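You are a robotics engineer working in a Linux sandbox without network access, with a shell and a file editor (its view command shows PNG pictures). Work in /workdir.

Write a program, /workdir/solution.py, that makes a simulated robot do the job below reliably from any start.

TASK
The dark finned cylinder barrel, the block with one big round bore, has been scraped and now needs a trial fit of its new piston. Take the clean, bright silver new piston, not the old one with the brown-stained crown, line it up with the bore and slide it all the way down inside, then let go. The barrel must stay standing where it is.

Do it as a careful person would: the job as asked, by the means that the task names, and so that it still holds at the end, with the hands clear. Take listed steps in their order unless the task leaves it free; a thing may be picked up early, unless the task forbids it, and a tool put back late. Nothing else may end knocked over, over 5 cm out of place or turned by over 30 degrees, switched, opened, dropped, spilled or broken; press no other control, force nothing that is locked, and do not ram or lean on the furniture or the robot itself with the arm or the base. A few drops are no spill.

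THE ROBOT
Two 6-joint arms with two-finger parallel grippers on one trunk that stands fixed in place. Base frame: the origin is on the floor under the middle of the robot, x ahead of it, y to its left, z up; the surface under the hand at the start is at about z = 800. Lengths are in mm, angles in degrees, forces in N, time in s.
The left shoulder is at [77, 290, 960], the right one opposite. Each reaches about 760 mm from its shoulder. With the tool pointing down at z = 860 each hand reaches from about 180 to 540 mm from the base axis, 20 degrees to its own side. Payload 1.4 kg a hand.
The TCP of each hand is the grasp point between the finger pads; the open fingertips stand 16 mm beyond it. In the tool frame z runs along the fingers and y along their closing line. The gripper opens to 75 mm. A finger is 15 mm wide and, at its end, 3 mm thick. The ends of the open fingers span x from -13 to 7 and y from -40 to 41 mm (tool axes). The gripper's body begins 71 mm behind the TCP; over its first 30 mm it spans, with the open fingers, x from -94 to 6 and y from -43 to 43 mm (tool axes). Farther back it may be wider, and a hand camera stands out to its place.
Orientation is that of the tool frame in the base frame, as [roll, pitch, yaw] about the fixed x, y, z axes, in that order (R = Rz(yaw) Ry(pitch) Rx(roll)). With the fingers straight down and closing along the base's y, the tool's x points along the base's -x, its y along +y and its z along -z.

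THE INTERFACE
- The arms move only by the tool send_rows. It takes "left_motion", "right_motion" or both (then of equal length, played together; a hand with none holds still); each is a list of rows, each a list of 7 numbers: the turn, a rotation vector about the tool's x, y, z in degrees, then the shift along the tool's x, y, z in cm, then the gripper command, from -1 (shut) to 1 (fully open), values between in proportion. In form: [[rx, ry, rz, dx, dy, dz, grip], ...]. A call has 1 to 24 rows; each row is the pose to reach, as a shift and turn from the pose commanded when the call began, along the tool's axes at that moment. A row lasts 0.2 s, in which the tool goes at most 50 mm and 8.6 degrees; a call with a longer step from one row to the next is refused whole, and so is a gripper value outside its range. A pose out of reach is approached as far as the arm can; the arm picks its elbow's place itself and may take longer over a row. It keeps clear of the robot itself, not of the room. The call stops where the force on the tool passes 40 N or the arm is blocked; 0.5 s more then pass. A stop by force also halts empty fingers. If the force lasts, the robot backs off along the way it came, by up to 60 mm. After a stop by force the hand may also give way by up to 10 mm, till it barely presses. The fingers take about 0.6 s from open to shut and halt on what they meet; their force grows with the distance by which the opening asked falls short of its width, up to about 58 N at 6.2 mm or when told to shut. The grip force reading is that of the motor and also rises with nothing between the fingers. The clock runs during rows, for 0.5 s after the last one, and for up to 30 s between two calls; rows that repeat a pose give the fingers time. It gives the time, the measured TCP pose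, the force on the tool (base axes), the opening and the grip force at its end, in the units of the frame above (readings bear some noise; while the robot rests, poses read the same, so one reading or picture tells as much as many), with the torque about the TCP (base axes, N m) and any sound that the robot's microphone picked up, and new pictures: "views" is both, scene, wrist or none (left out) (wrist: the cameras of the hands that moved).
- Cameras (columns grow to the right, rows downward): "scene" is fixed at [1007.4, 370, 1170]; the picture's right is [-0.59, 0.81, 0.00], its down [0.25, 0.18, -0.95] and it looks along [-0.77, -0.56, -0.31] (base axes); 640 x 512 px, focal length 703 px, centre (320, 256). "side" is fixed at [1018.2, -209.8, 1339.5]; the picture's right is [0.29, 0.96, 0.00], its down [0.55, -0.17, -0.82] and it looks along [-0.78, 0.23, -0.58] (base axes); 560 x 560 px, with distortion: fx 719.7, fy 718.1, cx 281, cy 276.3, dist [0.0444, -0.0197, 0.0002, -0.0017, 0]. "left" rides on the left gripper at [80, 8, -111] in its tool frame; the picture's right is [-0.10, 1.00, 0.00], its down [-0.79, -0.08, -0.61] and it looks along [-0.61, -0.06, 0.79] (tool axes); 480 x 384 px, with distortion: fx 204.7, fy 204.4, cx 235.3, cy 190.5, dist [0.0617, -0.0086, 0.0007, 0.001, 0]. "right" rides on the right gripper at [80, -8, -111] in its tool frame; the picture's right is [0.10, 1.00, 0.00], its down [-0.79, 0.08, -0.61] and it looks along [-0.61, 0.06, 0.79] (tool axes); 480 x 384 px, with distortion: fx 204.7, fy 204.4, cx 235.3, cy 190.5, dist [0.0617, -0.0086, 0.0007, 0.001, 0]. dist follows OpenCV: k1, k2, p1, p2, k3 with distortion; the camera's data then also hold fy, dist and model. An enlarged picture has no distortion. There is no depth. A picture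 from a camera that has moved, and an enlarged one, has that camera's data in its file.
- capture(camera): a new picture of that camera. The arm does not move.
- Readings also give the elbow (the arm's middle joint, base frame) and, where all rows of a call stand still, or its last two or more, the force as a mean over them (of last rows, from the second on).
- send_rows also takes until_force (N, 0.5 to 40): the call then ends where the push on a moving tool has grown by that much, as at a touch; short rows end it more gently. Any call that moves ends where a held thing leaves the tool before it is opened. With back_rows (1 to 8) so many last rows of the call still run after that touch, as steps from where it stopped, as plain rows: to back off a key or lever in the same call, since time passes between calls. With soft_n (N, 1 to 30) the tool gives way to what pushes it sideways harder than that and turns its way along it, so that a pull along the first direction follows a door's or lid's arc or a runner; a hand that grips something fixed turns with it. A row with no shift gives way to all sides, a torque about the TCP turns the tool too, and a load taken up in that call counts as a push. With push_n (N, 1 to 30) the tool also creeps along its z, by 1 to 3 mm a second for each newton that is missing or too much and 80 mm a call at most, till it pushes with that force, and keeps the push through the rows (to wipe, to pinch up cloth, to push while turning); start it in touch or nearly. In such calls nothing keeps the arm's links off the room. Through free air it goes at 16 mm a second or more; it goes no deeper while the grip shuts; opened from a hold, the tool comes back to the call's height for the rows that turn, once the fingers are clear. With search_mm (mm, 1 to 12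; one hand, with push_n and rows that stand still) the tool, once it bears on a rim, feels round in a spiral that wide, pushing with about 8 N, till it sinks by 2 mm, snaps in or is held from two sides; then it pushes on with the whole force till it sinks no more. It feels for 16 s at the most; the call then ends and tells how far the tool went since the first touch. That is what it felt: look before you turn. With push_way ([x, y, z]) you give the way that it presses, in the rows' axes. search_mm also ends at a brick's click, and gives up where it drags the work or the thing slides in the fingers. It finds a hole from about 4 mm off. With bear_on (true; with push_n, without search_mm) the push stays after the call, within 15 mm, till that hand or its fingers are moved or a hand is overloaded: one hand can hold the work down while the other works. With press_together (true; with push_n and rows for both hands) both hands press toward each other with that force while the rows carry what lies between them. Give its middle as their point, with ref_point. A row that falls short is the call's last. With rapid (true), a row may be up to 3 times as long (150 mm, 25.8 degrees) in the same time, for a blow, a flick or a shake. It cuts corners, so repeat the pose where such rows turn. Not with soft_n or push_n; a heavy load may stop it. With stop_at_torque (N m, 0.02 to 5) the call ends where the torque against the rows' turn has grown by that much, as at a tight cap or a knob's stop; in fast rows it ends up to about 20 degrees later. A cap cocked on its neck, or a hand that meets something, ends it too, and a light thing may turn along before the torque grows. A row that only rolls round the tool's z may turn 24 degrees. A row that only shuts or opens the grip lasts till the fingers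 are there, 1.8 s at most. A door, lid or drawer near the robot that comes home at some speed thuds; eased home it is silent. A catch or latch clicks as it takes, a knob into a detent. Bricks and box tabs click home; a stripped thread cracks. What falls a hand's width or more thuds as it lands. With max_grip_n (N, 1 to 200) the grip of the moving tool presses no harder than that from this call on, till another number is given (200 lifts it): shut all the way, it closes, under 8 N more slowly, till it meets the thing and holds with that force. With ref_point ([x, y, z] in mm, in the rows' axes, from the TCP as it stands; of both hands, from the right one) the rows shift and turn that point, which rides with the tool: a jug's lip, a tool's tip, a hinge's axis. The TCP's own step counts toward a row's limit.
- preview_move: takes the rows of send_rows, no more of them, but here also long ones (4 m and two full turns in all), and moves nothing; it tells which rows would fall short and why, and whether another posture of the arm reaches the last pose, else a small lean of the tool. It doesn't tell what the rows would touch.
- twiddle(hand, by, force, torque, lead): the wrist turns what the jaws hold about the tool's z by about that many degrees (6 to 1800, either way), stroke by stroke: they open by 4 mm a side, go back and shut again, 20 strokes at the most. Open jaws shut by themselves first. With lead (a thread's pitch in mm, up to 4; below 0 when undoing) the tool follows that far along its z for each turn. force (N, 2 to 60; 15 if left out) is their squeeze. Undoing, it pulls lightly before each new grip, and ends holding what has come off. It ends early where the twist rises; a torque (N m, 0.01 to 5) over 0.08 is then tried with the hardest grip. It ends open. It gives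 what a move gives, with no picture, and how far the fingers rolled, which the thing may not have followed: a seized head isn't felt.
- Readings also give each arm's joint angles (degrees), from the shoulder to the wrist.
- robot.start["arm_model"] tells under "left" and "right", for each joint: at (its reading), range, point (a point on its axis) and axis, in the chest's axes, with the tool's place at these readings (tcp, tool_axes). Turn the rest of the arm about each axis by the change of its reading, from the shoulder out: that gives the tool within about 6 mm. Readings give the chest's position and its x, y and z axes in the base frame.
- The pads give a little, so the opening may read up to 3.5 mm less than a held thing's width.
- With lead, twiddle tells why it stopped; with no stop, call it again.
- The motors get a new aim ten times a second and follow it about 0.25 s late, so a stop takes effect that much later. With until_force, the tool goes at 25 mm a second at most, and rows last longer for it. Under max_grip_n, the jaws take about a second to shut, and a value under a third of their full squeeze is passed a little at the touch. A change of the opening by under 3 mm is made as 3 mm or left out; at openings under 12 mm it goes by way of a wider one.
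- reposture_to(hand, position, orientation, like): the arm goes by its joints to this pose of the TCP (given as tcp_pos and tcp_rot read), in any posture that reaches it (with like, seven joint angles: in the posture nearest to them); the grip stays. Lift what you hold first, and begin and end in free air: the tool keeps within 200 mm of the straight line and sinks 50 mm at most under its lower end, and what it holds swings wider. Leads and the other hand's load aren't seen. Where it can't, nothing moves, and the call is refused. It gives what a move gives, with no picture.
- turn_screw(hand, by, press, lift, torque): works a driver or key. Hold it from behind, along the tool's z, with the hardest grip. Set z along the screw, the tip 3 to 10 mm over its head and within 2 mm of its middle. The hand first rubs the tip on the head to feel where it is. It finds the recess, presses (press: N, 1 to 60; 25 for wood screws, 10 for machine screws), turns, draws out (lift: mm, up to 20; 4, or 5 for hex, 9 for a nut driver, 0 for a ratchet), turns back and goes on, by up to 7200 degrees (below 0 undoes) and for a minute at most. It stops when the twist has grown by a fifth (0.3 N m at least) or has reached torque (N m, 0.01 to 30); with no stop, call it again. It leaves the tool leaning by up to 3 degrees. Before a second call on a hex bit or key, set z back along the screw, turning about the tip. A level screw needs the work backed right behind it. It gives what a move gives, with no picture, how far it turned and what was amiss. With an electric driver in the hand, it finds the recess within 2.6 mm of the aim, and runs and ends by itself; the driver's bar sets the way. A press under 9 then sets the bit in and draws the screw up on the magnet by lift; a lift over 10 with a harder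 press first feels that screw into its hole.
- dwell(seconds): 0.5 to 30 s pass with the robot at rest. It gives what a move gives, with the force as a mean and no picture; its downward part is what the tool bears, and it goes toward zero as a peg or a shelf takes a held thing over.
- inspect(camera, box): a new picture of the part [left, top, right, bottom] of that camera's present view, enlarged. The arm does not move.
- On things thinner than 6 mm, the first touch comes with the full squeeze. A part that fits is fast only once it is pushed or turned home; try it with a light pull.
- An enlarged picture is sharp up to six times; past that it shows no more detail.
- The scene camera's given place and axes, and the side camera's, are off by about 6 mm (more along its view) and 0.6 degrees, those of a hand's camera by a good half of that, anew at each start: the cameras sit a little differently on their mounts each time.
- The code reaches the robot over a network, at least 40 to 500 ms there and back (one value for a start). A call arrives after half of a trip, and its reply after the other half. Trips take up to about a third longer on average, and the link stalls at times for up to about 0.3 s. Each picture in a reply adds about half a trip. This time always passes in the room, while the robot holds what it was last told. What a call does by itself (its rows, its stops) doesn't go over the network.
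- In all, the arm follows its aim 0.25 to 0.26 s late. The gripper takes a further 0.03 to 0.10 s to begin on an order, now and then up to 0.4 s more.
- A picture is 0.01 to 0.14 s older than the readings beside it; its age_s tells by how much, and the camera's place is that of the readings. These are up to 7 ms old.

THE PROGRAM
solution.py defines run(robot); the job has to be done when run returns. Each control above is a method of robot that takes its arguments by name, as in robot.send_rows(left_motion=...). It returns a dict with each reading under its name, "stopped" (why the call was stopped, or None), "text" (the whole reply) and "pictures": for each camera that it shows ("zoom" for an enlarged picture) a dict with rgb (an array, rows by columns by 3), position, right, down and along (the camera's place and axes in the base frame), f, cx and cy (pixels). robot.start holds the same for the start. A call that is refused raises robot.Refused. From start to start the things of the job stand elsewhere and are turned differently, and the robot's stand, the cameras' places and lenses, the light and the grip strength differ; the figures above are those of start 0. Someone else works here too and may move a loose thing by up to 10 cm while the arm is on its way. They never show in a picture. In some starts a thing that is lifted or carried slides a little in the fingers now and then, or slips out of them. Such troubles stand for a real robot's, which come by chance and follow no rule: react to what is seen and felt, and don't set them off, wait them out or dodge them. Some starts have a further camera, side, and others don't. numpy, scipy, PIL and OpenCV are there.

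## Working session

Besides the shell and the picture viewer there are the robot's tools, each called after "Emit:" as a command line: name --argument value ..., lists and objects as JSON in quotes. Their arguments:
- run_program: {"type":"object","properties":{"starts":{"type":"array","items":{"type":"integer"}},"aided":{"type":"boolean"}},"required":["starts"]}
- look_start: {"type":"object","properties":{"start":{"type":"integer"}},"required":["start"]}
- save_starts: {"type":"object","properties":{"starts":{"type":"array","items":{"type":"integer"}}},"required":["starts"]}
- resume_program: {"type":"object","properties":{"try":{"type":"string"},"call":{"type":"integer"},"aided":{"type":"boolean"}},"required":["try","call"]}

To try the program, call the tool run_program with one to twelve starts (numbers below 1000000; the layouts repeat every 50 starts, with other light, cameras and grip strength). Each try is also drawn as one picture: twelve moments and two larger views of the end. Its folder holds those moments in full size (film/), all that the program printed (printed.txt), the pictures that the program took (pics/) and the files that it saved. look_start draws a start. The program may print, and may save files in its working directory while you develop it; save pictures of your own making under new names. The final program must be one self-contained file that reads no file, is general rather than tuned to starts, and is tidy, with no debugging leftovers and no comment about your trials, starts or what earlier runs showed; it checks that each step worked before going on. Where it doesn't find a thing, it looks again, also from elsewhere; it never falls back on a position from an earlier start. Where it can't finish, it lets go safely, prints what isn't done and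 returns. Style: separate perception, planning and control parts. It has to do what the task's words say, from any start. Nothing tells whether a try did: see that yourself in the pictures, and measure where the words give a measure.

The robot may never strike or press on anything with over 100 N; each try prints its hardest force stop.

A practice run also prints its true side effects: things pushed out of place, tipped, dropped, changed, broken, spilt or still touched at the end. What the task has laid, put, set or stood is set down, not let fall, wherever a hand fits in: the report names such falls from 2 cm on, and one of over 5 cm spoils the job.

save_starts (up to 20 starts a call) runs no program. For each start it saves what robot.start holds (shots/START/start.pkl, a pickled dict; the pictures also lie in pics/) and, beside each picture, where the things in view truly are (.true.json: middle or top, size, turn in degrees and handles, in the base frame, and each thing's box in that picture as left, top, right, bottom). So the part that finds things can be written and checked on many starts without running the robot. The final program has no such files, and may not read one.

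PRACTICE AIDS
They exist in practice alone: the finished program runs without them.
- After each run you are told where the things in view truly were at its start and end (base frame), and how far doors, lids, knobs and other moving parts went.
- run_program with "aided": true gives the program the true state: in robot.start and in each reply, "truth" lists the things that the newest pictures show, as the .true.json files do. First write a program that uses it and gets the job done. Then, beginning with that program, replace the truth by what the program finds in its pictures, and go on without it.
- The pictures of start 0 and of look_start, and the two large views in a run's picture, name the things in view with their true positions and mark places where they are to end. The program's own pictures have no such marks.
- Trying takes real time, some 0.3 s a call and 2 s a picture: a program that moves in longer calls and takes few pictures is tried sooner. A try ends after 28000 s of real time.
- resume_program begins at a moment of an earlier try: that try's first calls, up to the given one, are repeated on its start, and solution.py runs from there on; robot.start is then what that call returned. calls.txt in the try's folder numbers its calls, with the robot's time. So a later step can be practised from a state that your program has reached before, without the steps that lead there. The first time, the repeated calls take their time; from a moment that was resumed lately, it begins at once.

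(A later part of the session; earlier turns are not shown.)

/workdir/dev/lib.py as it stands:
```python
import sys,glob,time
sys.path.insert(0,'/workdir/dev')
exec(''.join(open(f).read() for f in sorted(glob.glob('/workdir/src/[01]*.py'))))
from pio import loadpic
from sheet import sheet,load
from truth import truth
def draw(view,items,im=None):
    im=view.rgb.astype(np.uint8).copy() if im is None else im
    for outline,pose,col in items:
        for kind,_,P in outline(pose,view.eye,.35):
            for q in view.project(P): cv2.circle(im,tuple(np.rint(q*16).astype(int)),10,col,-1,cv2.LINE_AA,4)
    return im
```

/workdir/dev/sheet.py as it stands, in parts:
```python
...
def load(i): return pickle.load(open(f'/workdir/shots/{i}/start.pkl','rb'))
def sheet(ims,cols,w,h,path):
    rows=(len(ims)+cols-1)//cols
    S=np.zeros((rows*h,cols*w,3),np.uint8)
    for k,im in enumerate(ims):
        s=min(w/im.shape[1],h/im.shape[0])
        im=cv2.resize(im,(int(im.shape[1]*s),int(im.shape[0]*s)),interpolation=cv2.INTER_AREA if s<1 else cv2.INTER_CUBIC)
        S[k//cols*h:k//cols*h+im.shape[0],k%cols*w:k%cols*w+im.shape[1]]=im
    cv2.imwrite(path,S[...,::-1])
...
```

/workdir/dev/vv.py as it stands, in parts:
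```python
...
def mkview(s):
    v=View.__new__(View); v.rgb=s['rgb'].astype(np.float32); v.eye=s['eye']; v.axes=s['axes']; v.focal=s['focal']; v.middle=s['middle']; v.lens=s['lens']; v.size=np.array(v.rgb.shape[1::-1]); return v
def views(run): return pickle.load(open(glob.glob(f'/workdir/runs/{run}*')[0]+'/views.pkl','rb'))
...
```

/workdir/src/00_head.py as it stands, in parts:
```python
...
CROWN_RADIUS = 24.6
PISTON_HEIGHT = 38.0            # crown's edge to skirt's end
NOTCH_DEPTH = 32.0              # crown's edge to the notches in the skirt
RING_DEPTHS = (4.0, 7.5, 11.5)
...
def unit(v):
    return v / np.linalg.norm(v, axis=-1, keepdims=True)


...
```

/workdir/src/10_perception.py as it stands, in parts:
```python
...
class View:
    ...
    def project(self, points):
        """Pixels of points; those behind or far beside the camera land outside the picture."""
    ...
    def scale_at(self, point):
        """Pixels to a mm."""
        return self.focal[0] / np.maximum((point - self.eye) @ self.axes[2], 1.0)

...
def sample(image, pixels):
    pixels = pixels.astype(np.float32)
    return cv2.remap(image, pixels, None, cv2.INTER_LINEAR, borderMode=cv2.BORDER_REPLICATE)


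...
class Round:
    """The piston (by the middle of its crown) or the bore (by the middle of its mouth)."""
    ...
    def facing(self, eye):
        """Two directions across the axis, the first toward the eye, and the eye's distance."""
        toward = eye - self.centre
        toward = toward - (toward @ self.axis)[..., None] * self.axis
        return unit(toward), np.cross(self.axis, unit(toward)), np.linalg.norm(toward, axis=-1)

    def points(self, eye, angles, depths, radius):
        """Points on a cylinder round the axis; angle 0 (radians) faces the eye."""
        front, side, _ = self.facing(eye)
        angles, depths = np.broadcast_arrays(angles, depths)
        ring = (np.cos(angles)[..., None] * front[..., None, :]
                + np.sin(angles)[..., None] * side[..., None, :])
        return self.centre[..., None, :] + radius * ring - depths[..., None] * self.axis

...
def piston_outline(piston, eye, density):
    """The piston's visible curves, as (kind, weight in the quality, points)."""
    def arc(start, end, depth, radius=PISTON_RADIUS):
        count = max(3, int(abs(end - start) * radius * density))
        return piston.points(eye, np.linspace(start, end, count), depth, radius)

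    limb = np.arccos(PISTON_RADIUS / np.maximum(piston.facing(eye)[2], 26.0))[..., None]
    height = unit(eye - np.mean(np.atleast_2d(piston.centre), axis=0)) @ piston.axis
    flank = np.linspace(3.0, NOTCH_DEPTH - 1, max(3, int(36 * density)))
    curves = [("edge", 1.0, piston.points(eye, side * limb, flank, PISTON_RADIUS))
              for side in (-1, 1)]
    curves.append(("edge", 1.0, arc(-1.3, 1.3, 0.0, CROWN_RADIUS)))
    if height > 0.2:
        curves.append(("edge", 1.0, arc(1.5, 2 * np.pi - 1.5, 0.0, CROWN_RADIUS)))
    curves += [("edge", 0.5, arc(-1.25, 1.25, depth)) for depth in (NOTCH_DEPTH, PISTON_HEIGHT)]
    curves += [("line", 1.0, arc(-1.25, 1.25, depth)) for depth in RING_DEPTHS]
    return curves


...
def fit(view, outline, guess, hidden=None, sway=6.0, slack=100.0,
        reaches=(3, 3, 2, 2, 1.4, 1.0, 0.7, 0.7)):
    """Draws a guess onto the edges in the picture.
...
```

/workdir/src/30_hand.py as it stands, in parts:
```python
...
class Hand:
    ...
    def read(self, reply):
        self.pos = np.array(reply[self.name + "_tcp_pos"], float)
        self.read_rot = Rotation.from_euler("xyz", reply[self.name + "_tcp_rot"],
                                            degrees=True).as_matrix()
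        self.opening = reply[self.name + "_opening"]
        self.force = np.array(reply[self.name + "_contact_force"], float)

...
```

View /workdir/dev/s.png

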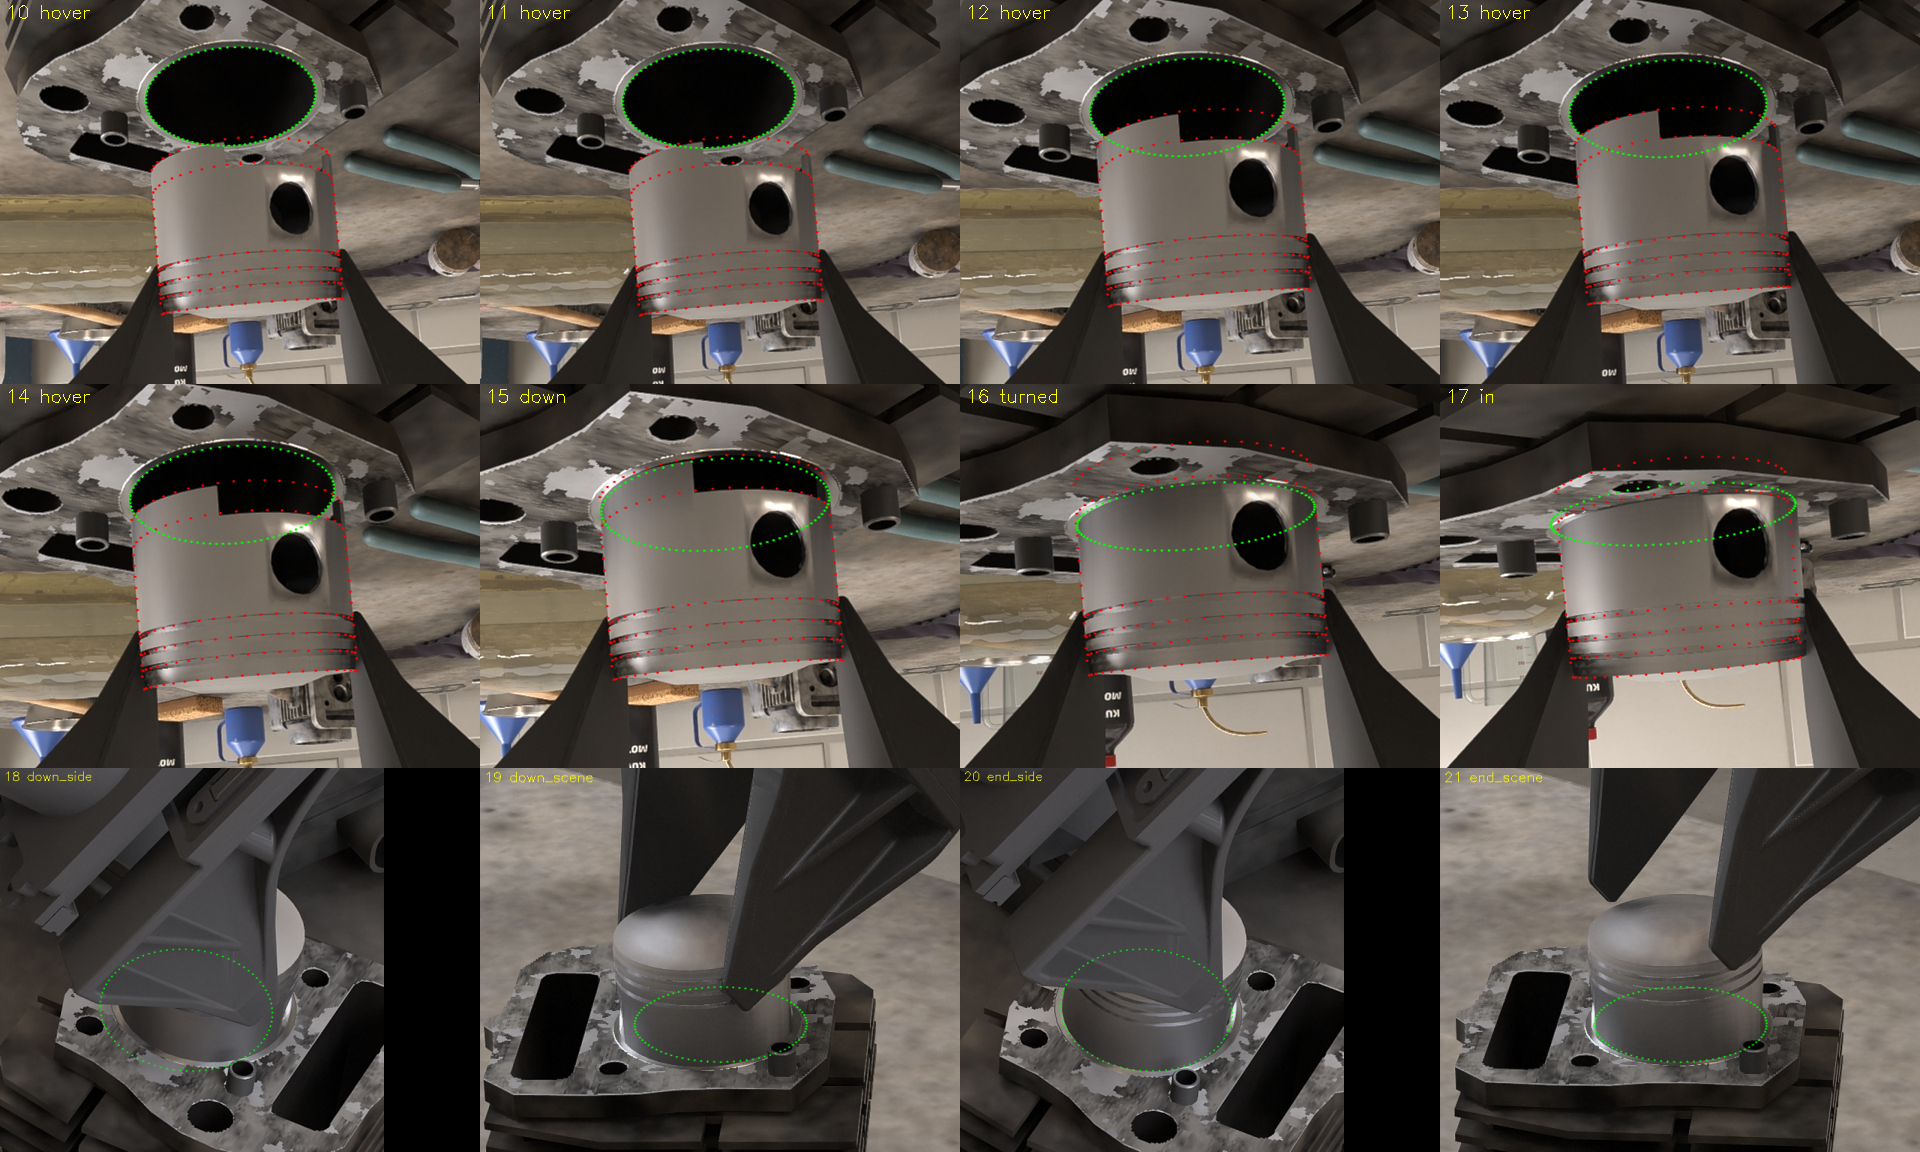

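View /workdir/runs/017_start1/film.png

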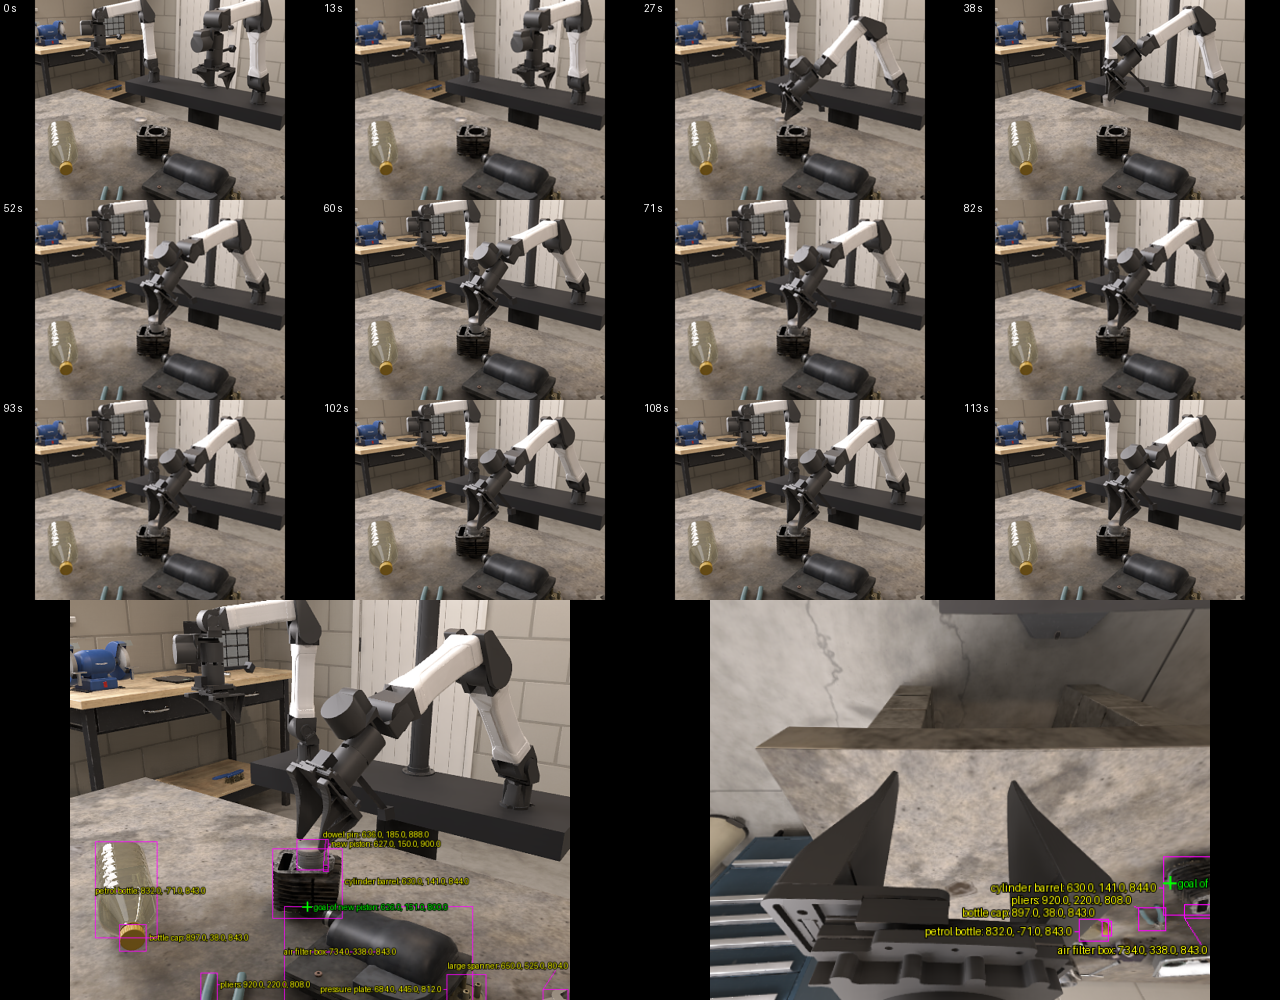

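```bash
cd /workdir && cat > dev/t9.py <<'E'
exec(open('/workdir/dev/vv.py').read().split("if __name__")[0])
np.set_printoptions(linewidth=200,suppress=True,precision=2)
def norings(p,eye,d): return [c for c in piston_outline(p,eye,d) if c[0]!='line']
for run in sys.argv[1:]:
    print(run)
    for k,s in enumerate(views(run)):
        if s.get('piston') is None or s['tag'].startswith('survey') or s['piston'][2]<.45: continue
        v=mkview(s); p=Round(*s['piston'])
        f=fit(v,norings,p,sway=6,reaches=(1,1,.7,.7,.5,.5))
        def cam(p): 
            foot=p.centre-38*p.axis; a=v.axes@p.axis
            return np.r_[v.axes@(foot-v.eye),np.degrees(np.arctan2(a[2],a[1])),np.degrees(a[0])]
        print(k,s['tag'].ljust(9),cam(p),round(p.quality,2),'|',cam(f),round(f.quality,2),'| tilt',np.degrees(np.arccos([p.axis[2],f.axis[2]])))
E
python dev/t9.py 017_start1 017_start6 016_start6 011_start6
```

```text
017_start1
4 approach  [  8.32 -74.68 201.07  -5.64   5.33] 0.73 | [  8.28 -74.68 201.04  -5.68   5.41] 0.73 | tilt [3.12 3.19]
5 approach  [  0.13 -57.21 160.8   -3.04   4.32] 0.74 | [  0.12 -57.15 160.64  -3.01   4.31] 0.73 | tilt [0.44 0.42]
6 approach  [ -2.31 -36.93 143.27  -1.22   4.5 ] 0.6 | [ -2.28 -36.83 143.36  -1.54   4.47] 0.74 | tilt [0.9  0.58]
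7 held      [ -2.39 -38.25 141.13  -1.15   4.53] 0.62 | [ -2.32 -38.29 141.15  -0.97   4.57] 0.73 | tilt [0.4  0.24]
8 held      [ -3.14 -38.15 141.56  -1.37   4.87] 0.55 | [ -3.14 -38.26 141.3   -0.85   4.7 ] 0.69 | tilt [3.37 3.84]
9 fit       [ -2.8  -37.6  139.89  -2.5    4.74] 0.59 | [ -3.   -37.44 139.86  -2.83   5.33] 0.71 | tilt [7.49 7.26]
10 hover     [ -2.7  -37.66 139.65  -2.68   4.74] 0.59 | [ -2.73 -38.35 138.84  -0.76   4.65] 0.67 | tilt [7.16 9.06]
11 hover     [ -2.68 -37.64 139.78  -2.67   4.7 ] 0.58 | [ -2.72 -38.26 139.02  -0.92   4.65] 0.67 | tilt [7.06 8.8 ]
12 hover     [ -2.66 -37.47 140.05  -3.17   4.72] 0.54 | [ -2.36 -38.46 140.84  -0.51   4.57] 0.76 | tilt [6.47 9.1 ]
13 hover     [ -3.01 -37.96 140.97  -1.72   4.91] 0.57 | [ -3.08 -38.25 140.99  -0.89   4.77] 0.72 | tilt [7.97 8.79]
14 hover     [ -2.71 -37.41 140.18  -3.28   4.85] 0.58 | [ -2.92 -38.14 140.91  -1.15   4.87] 0.68 | tilt [6.68 8.79]
15 down      [ -2.78 -37.58 140.12  -2.59   4.9 ] 0.57 | [ -2.75 -38.04 139.79  -1.29   4.67] 0.64 | tilt [5.89 7.17]
16 turned    [ -2.69 -37.84 139.31  -1.71   4.77] 0.55 | [ -2.72 -38.25 138.84  -0.61   4.68] 0.67 | tilt [1.33 2.43]
17 in        [ -3.57 -37.52 140.95   2.12   5.02] 0.49 | [ -3.52 -37.63 140.98   2.32   4.84] 0.59 | tilt [2.87 3.09]
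017_start6
4 approach  [-12.44 -73.19 207.81  -9.82   2.11] 0.81 | [-12.43 -73.2  207.86  -9.9    2.05] 0.78 | tilt [3.62 3.72]
5 approach  [ -2.79 -56.92 163.29  -6.38   3.61] 0.8 | [ -2.77 -56.92 163.26  -6.36   3.63] 0.79 | tilt [0.3  0.28]
6 approach  [ -0.99 -39.22 146.08  -6.72   4.18] 0.71 | [ -0.97 -39.17 146.03  -6.74   4.11] 0.77 | tilt [0.43 0.43]
7 held      [ -2.   -39.54 143.93  -7.17   4.52] 0.77 | [ -1.9  -40.12 144.43  -5.97   4.41] 0.73 | tilt [0.67 0.54]
8 held      [ -1.95 -39.07 143.78  -8.34   4.44] 0.69 | [ -2.01 -39.41 143.67  -7.3    4.56] 0.67 | tilt [0.56 1.58]
9 fit       [ -2.   -39.37 143.56  -7.67   4.41] 0.78 | [ -2.06 -39.8  143.85  -6.7    4.43] 0.81 | tilt [6.92 7.88]
10 hover     [ -1.89 -39.25 143.76  -8.01   4.41] 0.7 | [ -1.87 -39.57 143.94  -7.06   4.35] 0.69 | tilt [5.81 6.74]
11 hover     [ -1.9  -39.18 143.38  -8.06   4.41] 0.73 | [ -1.92 -39.48 143.23  -7.2    4.42] 0.7 | tilt [5.7  6.55]
12 hover     [ -1.9  -39.25 143.86  -8.06   4.4 ] 0.71 | [ -1.94 -39.89 144.14  -6.45   4.46] 0.75 | tilt [5.66 7.26]
13 down      [ -1.99 -38.9  144.18  -8.64   4.46] 0.62 | [ -1.63 -38.6  143.62  -8.62   3.67] 0.61 | tilt [4.72 4.73]
14 turned    [ -2.14 -39.64 139.1   -0.91   4.84] 0.53 | [ -2.22 -40.13 138.55   0.6    4.78] 0.71 | tilt [6.46 7.96]
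016_start6
011_start6
4 approach  [-11.84 -66.14 214.15 -15.75   1.96] 0.82 | [-11.83 -66.15 214.22 -15.83   1.9 ] 0.81 | tilt [3.62 3.72]
5 approach  [ -1.77 -56.32 167.27 -12.23   3.29] 0.78 | [ -1.78 -56.33 167.33 -12.29   3.26] 0.76 | tilt [0.1  0.15]
6 approach  [ -1.   -39.61 148.66 -12.39   3.3 ] 0.75 | [ -1.03 -39.62 148.61 -12.36   3.28] 0.76 | tilt [0.05 0.03]
7 held      [ -1.74 -40.36 146.43 -12.15   3.75] 0.81 | [ -1.75 -40.36 146.39 -12.13   3.72] 0.77 | tilt [0.05 0.03]
8 held      [ -1.69 -40.36 146.49 -12.13   3.72] 0.74 | [ -1.67 -40.37 146.55 -12.12   3.72] 0.75 | tilt [2.38 2.38]
9 fit       [ -1.77 -40.42 146.33 -12.14   3.71] 0.79 | [ -1.77 -40.42 146.23 -12.1    3.75] 0.82 | tilt [2.19 2.22]
10 fit       [ -1.74 -40.37 146.4  -12.18   3.68] 0.75 | [ -1.76 -40.37 146.39 -12.13   3.77] 0.78 | tilt [1.58 1.63]
11 fit       [ -1.63 -40.39 146.35 -12.13   3.61] 0.76 | [ -1.64 -40.38 146.41 -12.11   3.72] 0.79 | tilt [0.81 0.81]
12 fit       [ -1.68 -40.38 146.27 -12.12   3.63] 0.77 | [ -1.72 -40.38 146.25 -12.08   3.74] 0.78 | tilt [0.76 0.74]
13 fit       [ -1.62 -40.35 146.24 -12.11   3.62] 0.79 | [ -1.63 -40.35 146.28 -12.11   3.7 ] 0.84 | tilt [0.38 0.42]
14 fit       [ -1.67 -40.33 146.31 -12.14   3.67] 0.75 | [ -1.68 -40.34 146.34 -12.14   3.73] 0.78 | tilt [0.22 0.19]
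15 fit       [ -1.65 -40.35 146.24 -12.13   3.63] 0.76 | [ -1.63 -40.35 146.26 -12.11   3.71] 0.8 | tilt [0.4  0.34]
16 fit       [ -1.66 -40.36 146.14 -12.1    3.67] 0.77 | [ -1.67 -40.36 146.12 -12.09   3.73] 0.79 | tilt [0.21 0.27]
19 down      [ -1.81 -40.33 145.9  -11.44   3.96] 0.73 | [ -1.84 -40.33 145.91 -11.41   3.97] 0.75 | tilt [5.52 5.5 ]
```

```bash
cd /workdir && cat > dev/t10.py <<'E'
exec(open('/workdir/dev/vv.py').read().split("if __name__")[0])
def norings(p,eye,d): return [c for c in piston_outline(p,eye,d) if c[0]!='line']
ims=[]
for a in sys.argv[1:]:
    run,k=a.split(':'); s=views(run)[int(k)]; v=mkview(s); p=Round(*s['piston'])
    f=fit(v,norings,p,sway=6,reaches=(1,1,.7,.7,.5,.5))
    c=v.project(f.centre-19*f.axis); h=int(v.scale_at(f.centre)*33); 
    x0,y0=int(c[0]-h),int(c[1]-h*.85); z=640/(2*h)
    im=cv2.warpAffine(v.rgb.astype(np.uint8),np.array([[z,0,-x0*z],[0,z,-y0*z]]),(640,544),flags=cv2.INTER_CUBIC)
    for kind,_,P in norings(f,v.eye,.3):
        for q in (v.project(P)-[x0,y0])*z: cv2.circle(im,tuple(np.rint(q*16).astype(int)),14,(255,0,0),-1,cv2.LINE_AA,4)
    ims.append(im[::-1,::-1].copy())
sheet(ims,3,640,544,'/workdir/dev/s.png')
E
python dev/t10.py 017_start1:10 017_start1:12 017_start1:14 017_start6:8 017_start6:12 011_start6:14
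```

```text
(no output)
```

View /workdir/dev/s.png

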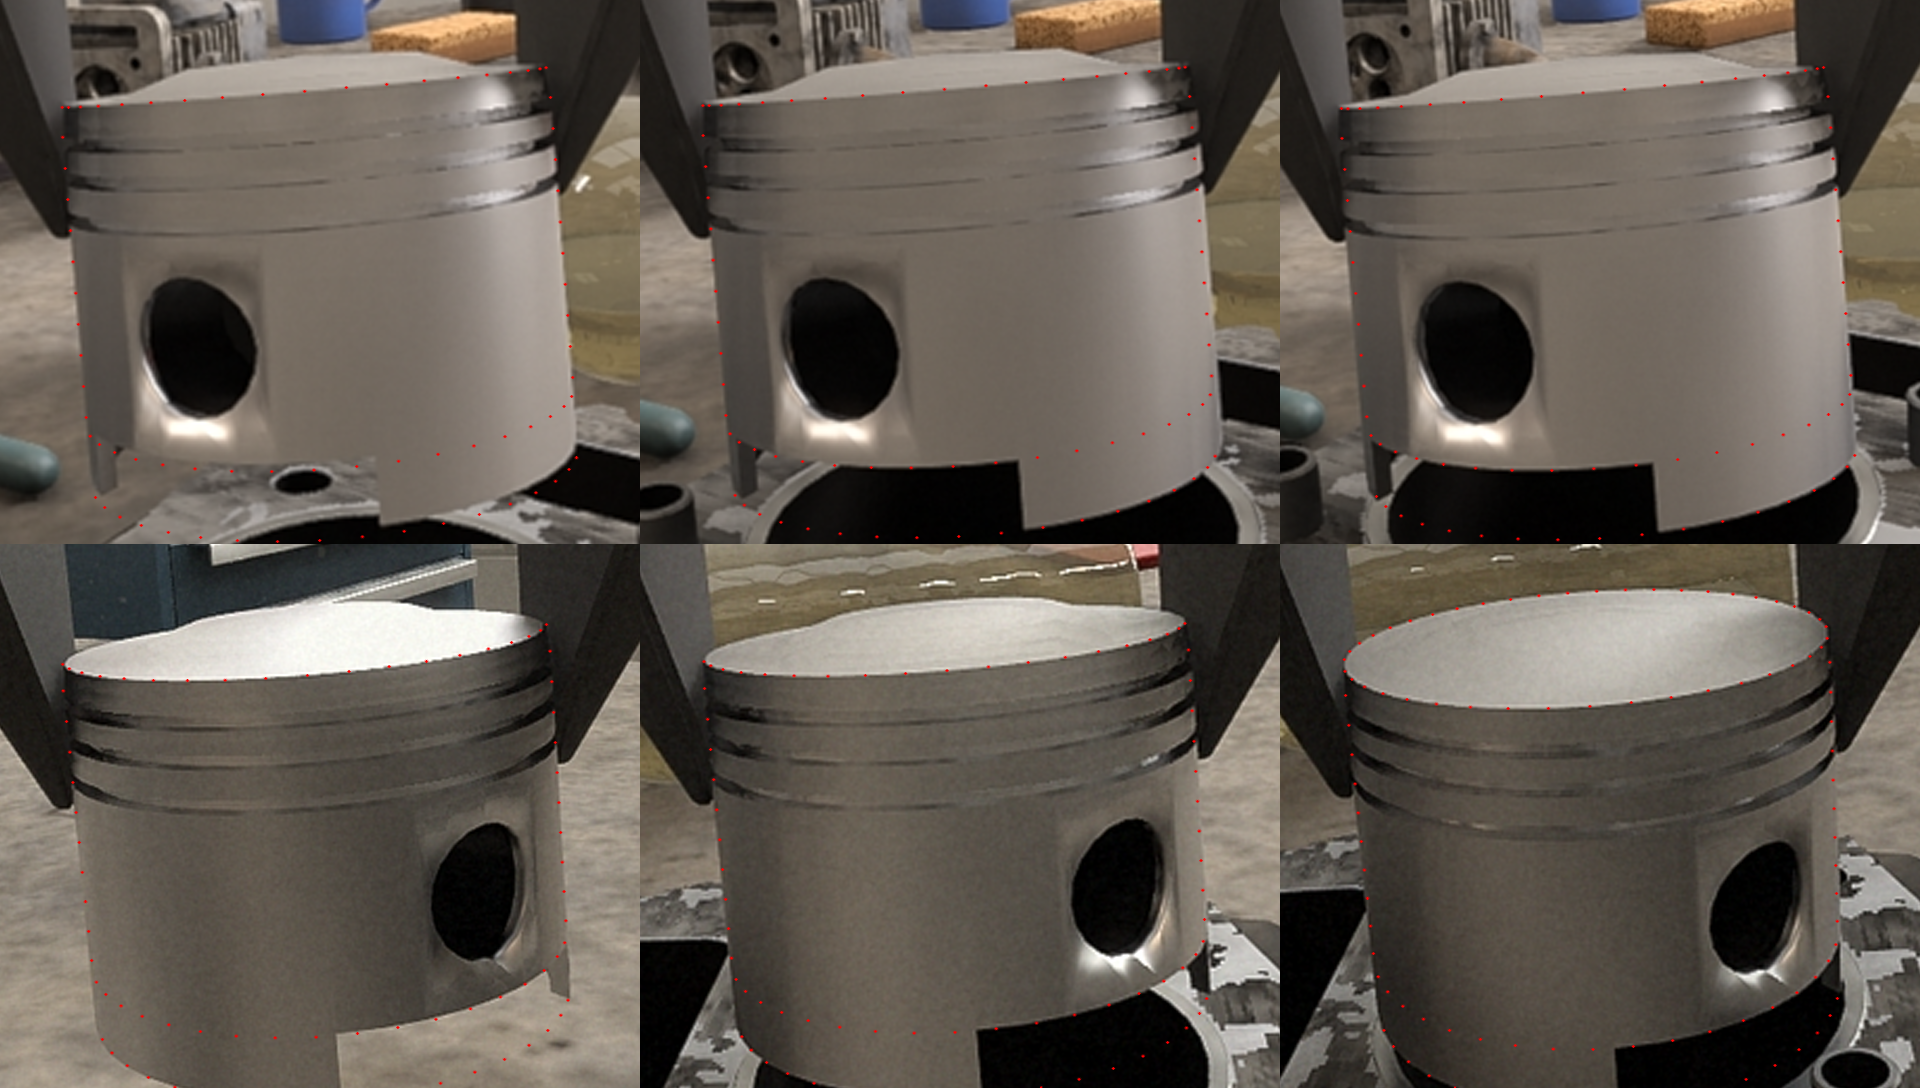

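```bash
cd /workdir && cat dev/truth.py; ls shots/1 shots/1/pics; python - <<'E'
import json,glob
for s in (0,1,6,7,24):
    for f in glob.glob(f'shots/{s}/pics/*scene*.true.json'):
        d=json.load(open(f))
        for o in (d if isinstance(d,list) else d.get('things',d)):
            if 'piston' in o['name'] or 'barrel' in o['name']: print(s,o)
E
```

```text
import json,glob,pickle,numpy as np
def truth(i):
    d={}
    for f in sorted(glob.glob(f'/workdir/shots/{i}/pics/*.true.json')):
        for o in json.load(open(f))['things']:
            d.setdefault(o['name'],[])
            oo={k:v for k,v in o.items() if k!='box'}
            if oo not in d[o['name']]: d[o['name']].append(oo)
    pins=np.array([p['centre'] for p in d['dowel pin']])
    d['bore']=pins.mean(0); d['piston']=np.array(d['new piston'][0]['centre']); d['piston'][2]=839
    return d
if __name__=='__main__':
  for i in range(60):
    d=truth(i); s=pickle.load(open(f'/workdir/shots/{i}/start.pkl','rb'))
    P=d['piston'];B=d['bore']
    def r(p,sy): return int(np.hypot(p[0]-60,p[1]-sy))
    print(i,P[:2],B[:2],'L',r(P,300),r(B,300),'R',r(P,-300),r(B,-300),'d',int(np.hypot(*(P-B)[:2])),list(s['pictures']),[k for k in d if k not in('new piston','dowel pin','cylinder barrel','bore','piston','air filter box','cylinder bore')], d['new piston'][0]['size'],d['new piston'][0]['tilt'],d['cylinder barrel'][0]['foot_top_z'])
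shots/1:
pics
start.pkl

shots/1/pics:
000_left.json
000_left.png
000_left.true.json
000_right.json
000_right.png
000_right.true.json
000_scene.json
000_scene.png
000_scene.true.json
000_side.json
000_side.png
000_side.true.json
0 {'name': 'new piston', 'centre': [606.0, -123.0, 820.0], 'size': [49.0, 49.0, 40.0], 'yaw': 175.0, 'tilt': 0, 'foot_top_z': [800.0, 839.0], 'box': [117, 366, 172, 426]}
0 {'name': 'cylinder barrel', 'centre': [531.0, 28.0, 844.0], 'size': [108.0, 111.0, 88.0], 'yaw': 174.0, 'tilt': 0, 'foot_top_z': [800.0, 888.0], 'box': [242, 318, 394, 450]}
1 {'name': 'new piston', 'centre': [494.0, -30.0, 820.0], 'size': [49.0, 49.0, 40.0], 'yaw': -72.0, 'tilt': 0, 'foot_top_z': [800.0, 839.0], 'box': [255, 299, 287, 333]}
1 {'name': 'cylinder barrel', 'centre': [629.0, 142.0, 844.0], 'size': [108.0, 111.0, 88.0], 'yaw': -149.0, 'tilt': 0, 'foot_top_z': [800.0, 888.0], 'box': [260, 318, 348, 407]}
6 {'name': 'new piston', 'centre': [414.0, -158.0, 820.0], 'size': [49.0, 49.0, 40.0], 'yaw': 162.0, 'tilt': 0, 'foot_top_z': [800.0, 839.0], 'box': [377, 342, 410, 378]}
6 {'name': 'cylinder barrel', 'centre': [462.0, 47.0, 844.0], 'size': [108.0, 111.0, 88.0], 'yaw': -42.0, 'tilt': 0, 'foot_top_z': [800.0, 888.0], 'box': [446, 281, 523, 344]}
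7 {'name': 'new piston', 'centre': [436.0, -34.0, 820.0], 'size': [49.0, 49.0, 40.0], 'yaw': -130.0, 'tilt': 0, 'foot_top_z': [800.0, 839.0], 'box': [297, 401, 351, 463]}
7 {'name': 'cylinder barrel', 'centre': [529.0, 144.0, 844.0], 'size': [108.0, 111.0, 88.0], 'yaw': -57.0, 'tilt': 0, 'foot_top_z': [800.0, 888.0], 'box': [458, 327, 577, 434]}
24 {'name': 'new piston', 'centre': [719.0, -67.0, 820.0], 'size': [49.0, 49.0, 40.0], 'yaw': 18.0, 'tilt': 0, 'foot_top_z': [800.0, 839.0], 'box': [436, 365, 481, 415]}
24 {'name': 'cylinder barrel', 'centre': [652.0, 70.0, 844.0], 'size': [108.0, 111.0, 88.0], 'yaw': -99.0, 'tilt': 0, 'foot_top_z': [800.0, 888.0], 'box': [285, 293, 393, 386]}
```

```bash
cd /workdir && cat > dev/t11.py <<'E'
exec(open('/workdir/dev/vv.py').read().split("if __name__")[0])
np.set_printoptions(linewidth=200,suppress=True,precision=2)
# straighten the limbs: rows depth, columns radial offset
def norings(p,eye,d): return [c for c in piston_outline(p,eye,d) if c[0]!='line']
ims=[]
for a in sys.argv[1:]:
    run,k=a.split(':'); s=views(run)[int(k)]; v=mkview(s); p=Round(*s['piston'])
    f=fit(v,norings,p,sway=6,reaches=(1,1,.7,.7,.5,.5))
    limb=np.arccos(24.7/f.facing(v.eye)[2]); row=[]
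    for side in(-1,1):
        dep=np.linspace(-2,40,420); rr=np.linspace(22.7,26.7,120)[::side]
        P=np.stack([f.points(v.eye,side*limb,dep,r) for r in rr],1)
        im=sample(v.rgb,v.project(P)); im=(255*(np.clip(im,0,255)/255)**.7).astype(np.uint8).copy()
        im[::6,60]=(255,0,0); im[::12,30]=(0,255,0); im[::12,90]=(0,255,0); row.append(im)
    ims.append(np.hstack(row+[np.full((420,8,3),255,np.uint8)]))
n=len(ims)//2
from PIL import Image
Image.fromarray(np.vstack([np.hstack(ims[:n]),np.hstack(ims[n:2*n])])).save('/workdir/dev/s.png')
E
python dev/t11.py 017_start1:5 017_start1:6 017_start1:7 017_start1:10 017_start1:12 017_start1:14 017_start6:5 017_start6:7 017_start6:8 017_start6:12 011_start6:8 011_start6:14
```

```text
(no output)
```

View /workdir/dev/s.png

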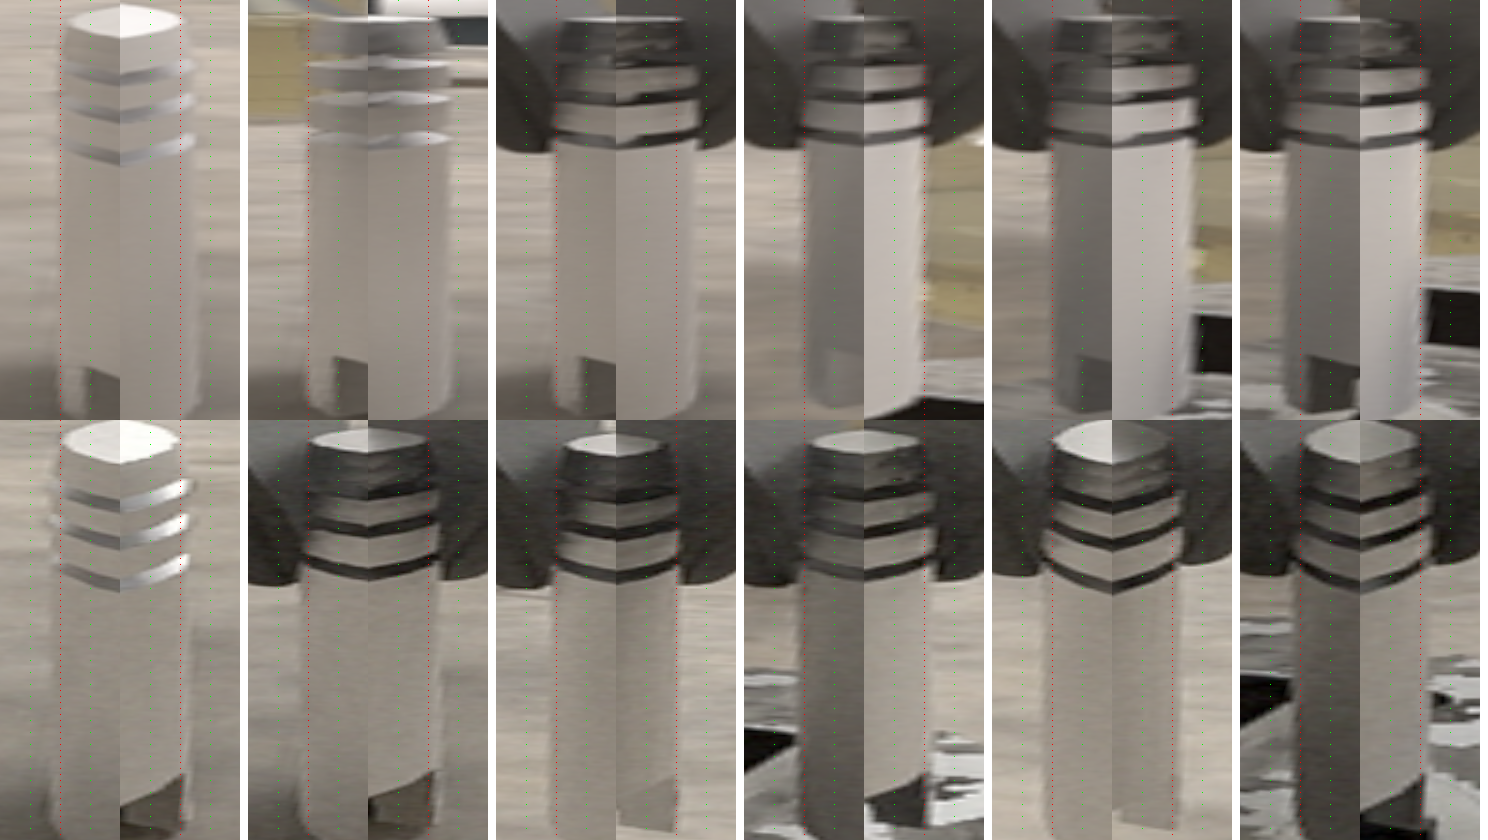

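```bash
cd /workdir && ls runs/*/views.pkl && cat > dev/t12.py <<'E'
exec(open('/workdir/dev/vv.py').read().split("if __name__")[0])
np.set_printoptions(linewidth=200,suppress=True,precision=3)
def make(Rc,H,N,R=24.7):
    def outline(piston,eye,density):
        def arc(start, end, depth, radius=R):
            return piston.points(eye, np.linspace(start, end, max(3, int(abs(end - start) * 24.7 * density))), depth, radius)
        limb = np.arccos(R / np.maximum(piston.facing(eye)[2], 26.0))[..., None]
        flank = np.linspace(5.0, 31, max(3, int(36 * density)))
        c=[("edge", 1.0, piston.points(eye, side * limb, flank, R)) for side in (-1, 1)]
        c.append(("edge", 1.0, arc(-1.3, 1.3, 0.0, Rc)))
        if outline.top: c.append(("edge", 1.0, arc(1.5, 2 * np.pi - 1.5, 0.0, Rc)))
        return c+[("edge", 0.5, arc(-1.25, 1.25, d)) for d in (N,H)]
    return outline
data=[]
for f in sorted(glob.glob('/workdir/runs/*/views.pkl')):
    for s in pickle.load(open(f,'rb')):
        if s.get('piston') is not None and s['piston'][2]>.55 and s['tag'] in('approach','held','fit','hover'): data.append((mkview(s),Round(*s['piston'])))
data=data[::2]; print(len(data))
def score(x):
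    q=[]
    for v,p in data:
        o=make(*x); o.top=unit(v.eye-p.centre)@p.axis>.2
        q.append(fit(v,o,p,reaches=(1.4,1,.7,.5,.4,.4)).quality)
    return np.mean(q)
x=np.array([24.4,37.5,31.5]); best=score(x); print('old',score([24.6,38,32]),x,best)
for st in(.2,.1):
  for rep in range(2):
    for i in range(3):
        for sg in(-1,1):
            while True:
                y=x.copy(); y[i]+=sg*st; s=score(y)
                if s>best: best,x=s,y; print(x,best,flush=True)
                else: break
E
timeout 550 python dev/t12.py
```

```text
runs/008_start0/views.pkl
runs/009_start0/views.pkl
runs/010_start0/views.pkl
runs/010_start1/views.pkl
runs/010_start3/views.pkl
runs/011_start1/views.pkl
runs/011_start6/views.pkl
runs/011_start7/views.pkl
runs/012_start1/views.pkl
runs/013_start1/views.pkl
runs/014_start1/views.pkl
runs/015_start1/views.pkl
runs/016_start1/views.pkl
runs/016_start6/views.pkl
runs/017_start1/views.pkl
runs/017_start6/views.pkl
38
old 0.7156736444485158 [24.4 37.5 31.5] 0.7999657502129254
[24.4 37.3 31.5] 0.81770790461352
[24.2 37.3 31.5] 0.8249076829559929
[24.3 37.3 31.5] 0.8304855515093269
```

```bash
cd /workdir && sed -i 's/^CROWN_RADIUS = .*/CROWN_RADIUS = 24.3/; s/^PISTON_HEIGHT = 38.0 /PISTON_HEIGHT = 37.3 /; s/^NOTCH_DEPTH = 32.0 /NOTCH_DEPTH = 31.5 /' src/00_head.py && sed -i 's/np.linspace(3.0, NOTCH_DEPTH - 1/np.linspace(5.0, NOTCH_DEPTH - 1/' src/10_perception.py && cat > dev/t13.py <<'E'
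exec(open('/workdir/dev/vv.py').read().split("if __name__")[0])
np.set_printoptions(linewidth=200,suppress=True,precision=2)
def norings(p,eye,d): return [c for c in piston_outline(p,eye,d) if c[0]!='line']
out=[]
for f in sorted(glob.glob('/workdir/runs/*/views.pkl')):
    for s in pickle.load(open(f,'rb')):
        if s.get('piston') is not None and s['piston'][2]>.55:
            v=mkview(s); p=fit(v,norings,Round(*s['piston']),reaches=(1.4,1,.7,.5,.4,.4))
            dep=np.linspace(1,15,57); ang=np.linspace(-1.25,1.25,80)
            P=np.stack([p.points(v.eye,ang,d,24.7) for d in dep]); g=sample(v.rgb.mean(2),v.project(P))
            prof=g.mean(1); prof=prof/np.median(prof)
            r=[dep[(dep>a)&(dep<b)][np.argmin(prof[(dep>a)&(dep<b)])] for a,b in((3,6),(6,9.5),(9.5,13))]
            out.append((s['tag'][:8],round(unit(v.eye-p.centre)@p.axis,1),*r))
import collections
d=collections.defaultdict(list)
for o in out: d[o[1]].append(o[2:])
for k in sorted(d): print(k,len(d[k]),np.median(d[k],0),np.std(d[k],0))
E
python dev/t13.py
```

```text
0.0 10 [ 4.25  7.5  11.5 ] [0.35 0.11 0.07]
0.1 8 [ 4.25  7.5  11.5 ] [0.08 0.   0.11]
0.2 59 [ 3.75  7.25 11.25] [0.13 0.07 0.15]
0.3 7 [ 4.    7.5  11.25] [0.   0.18 0.21]
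0.4 18 [ 3.88  7.25 11.25] [0.12 0.12 0.11]
0.5 3 [ 4.    7.5  11.25] [0. 0. 0.]
0.7 3 [ 3.5   7.   10.75] [0. 0. 0.]
0.8 13 [ 3.75  7.25 11.  ] [0.07 0.07 0.07]
```

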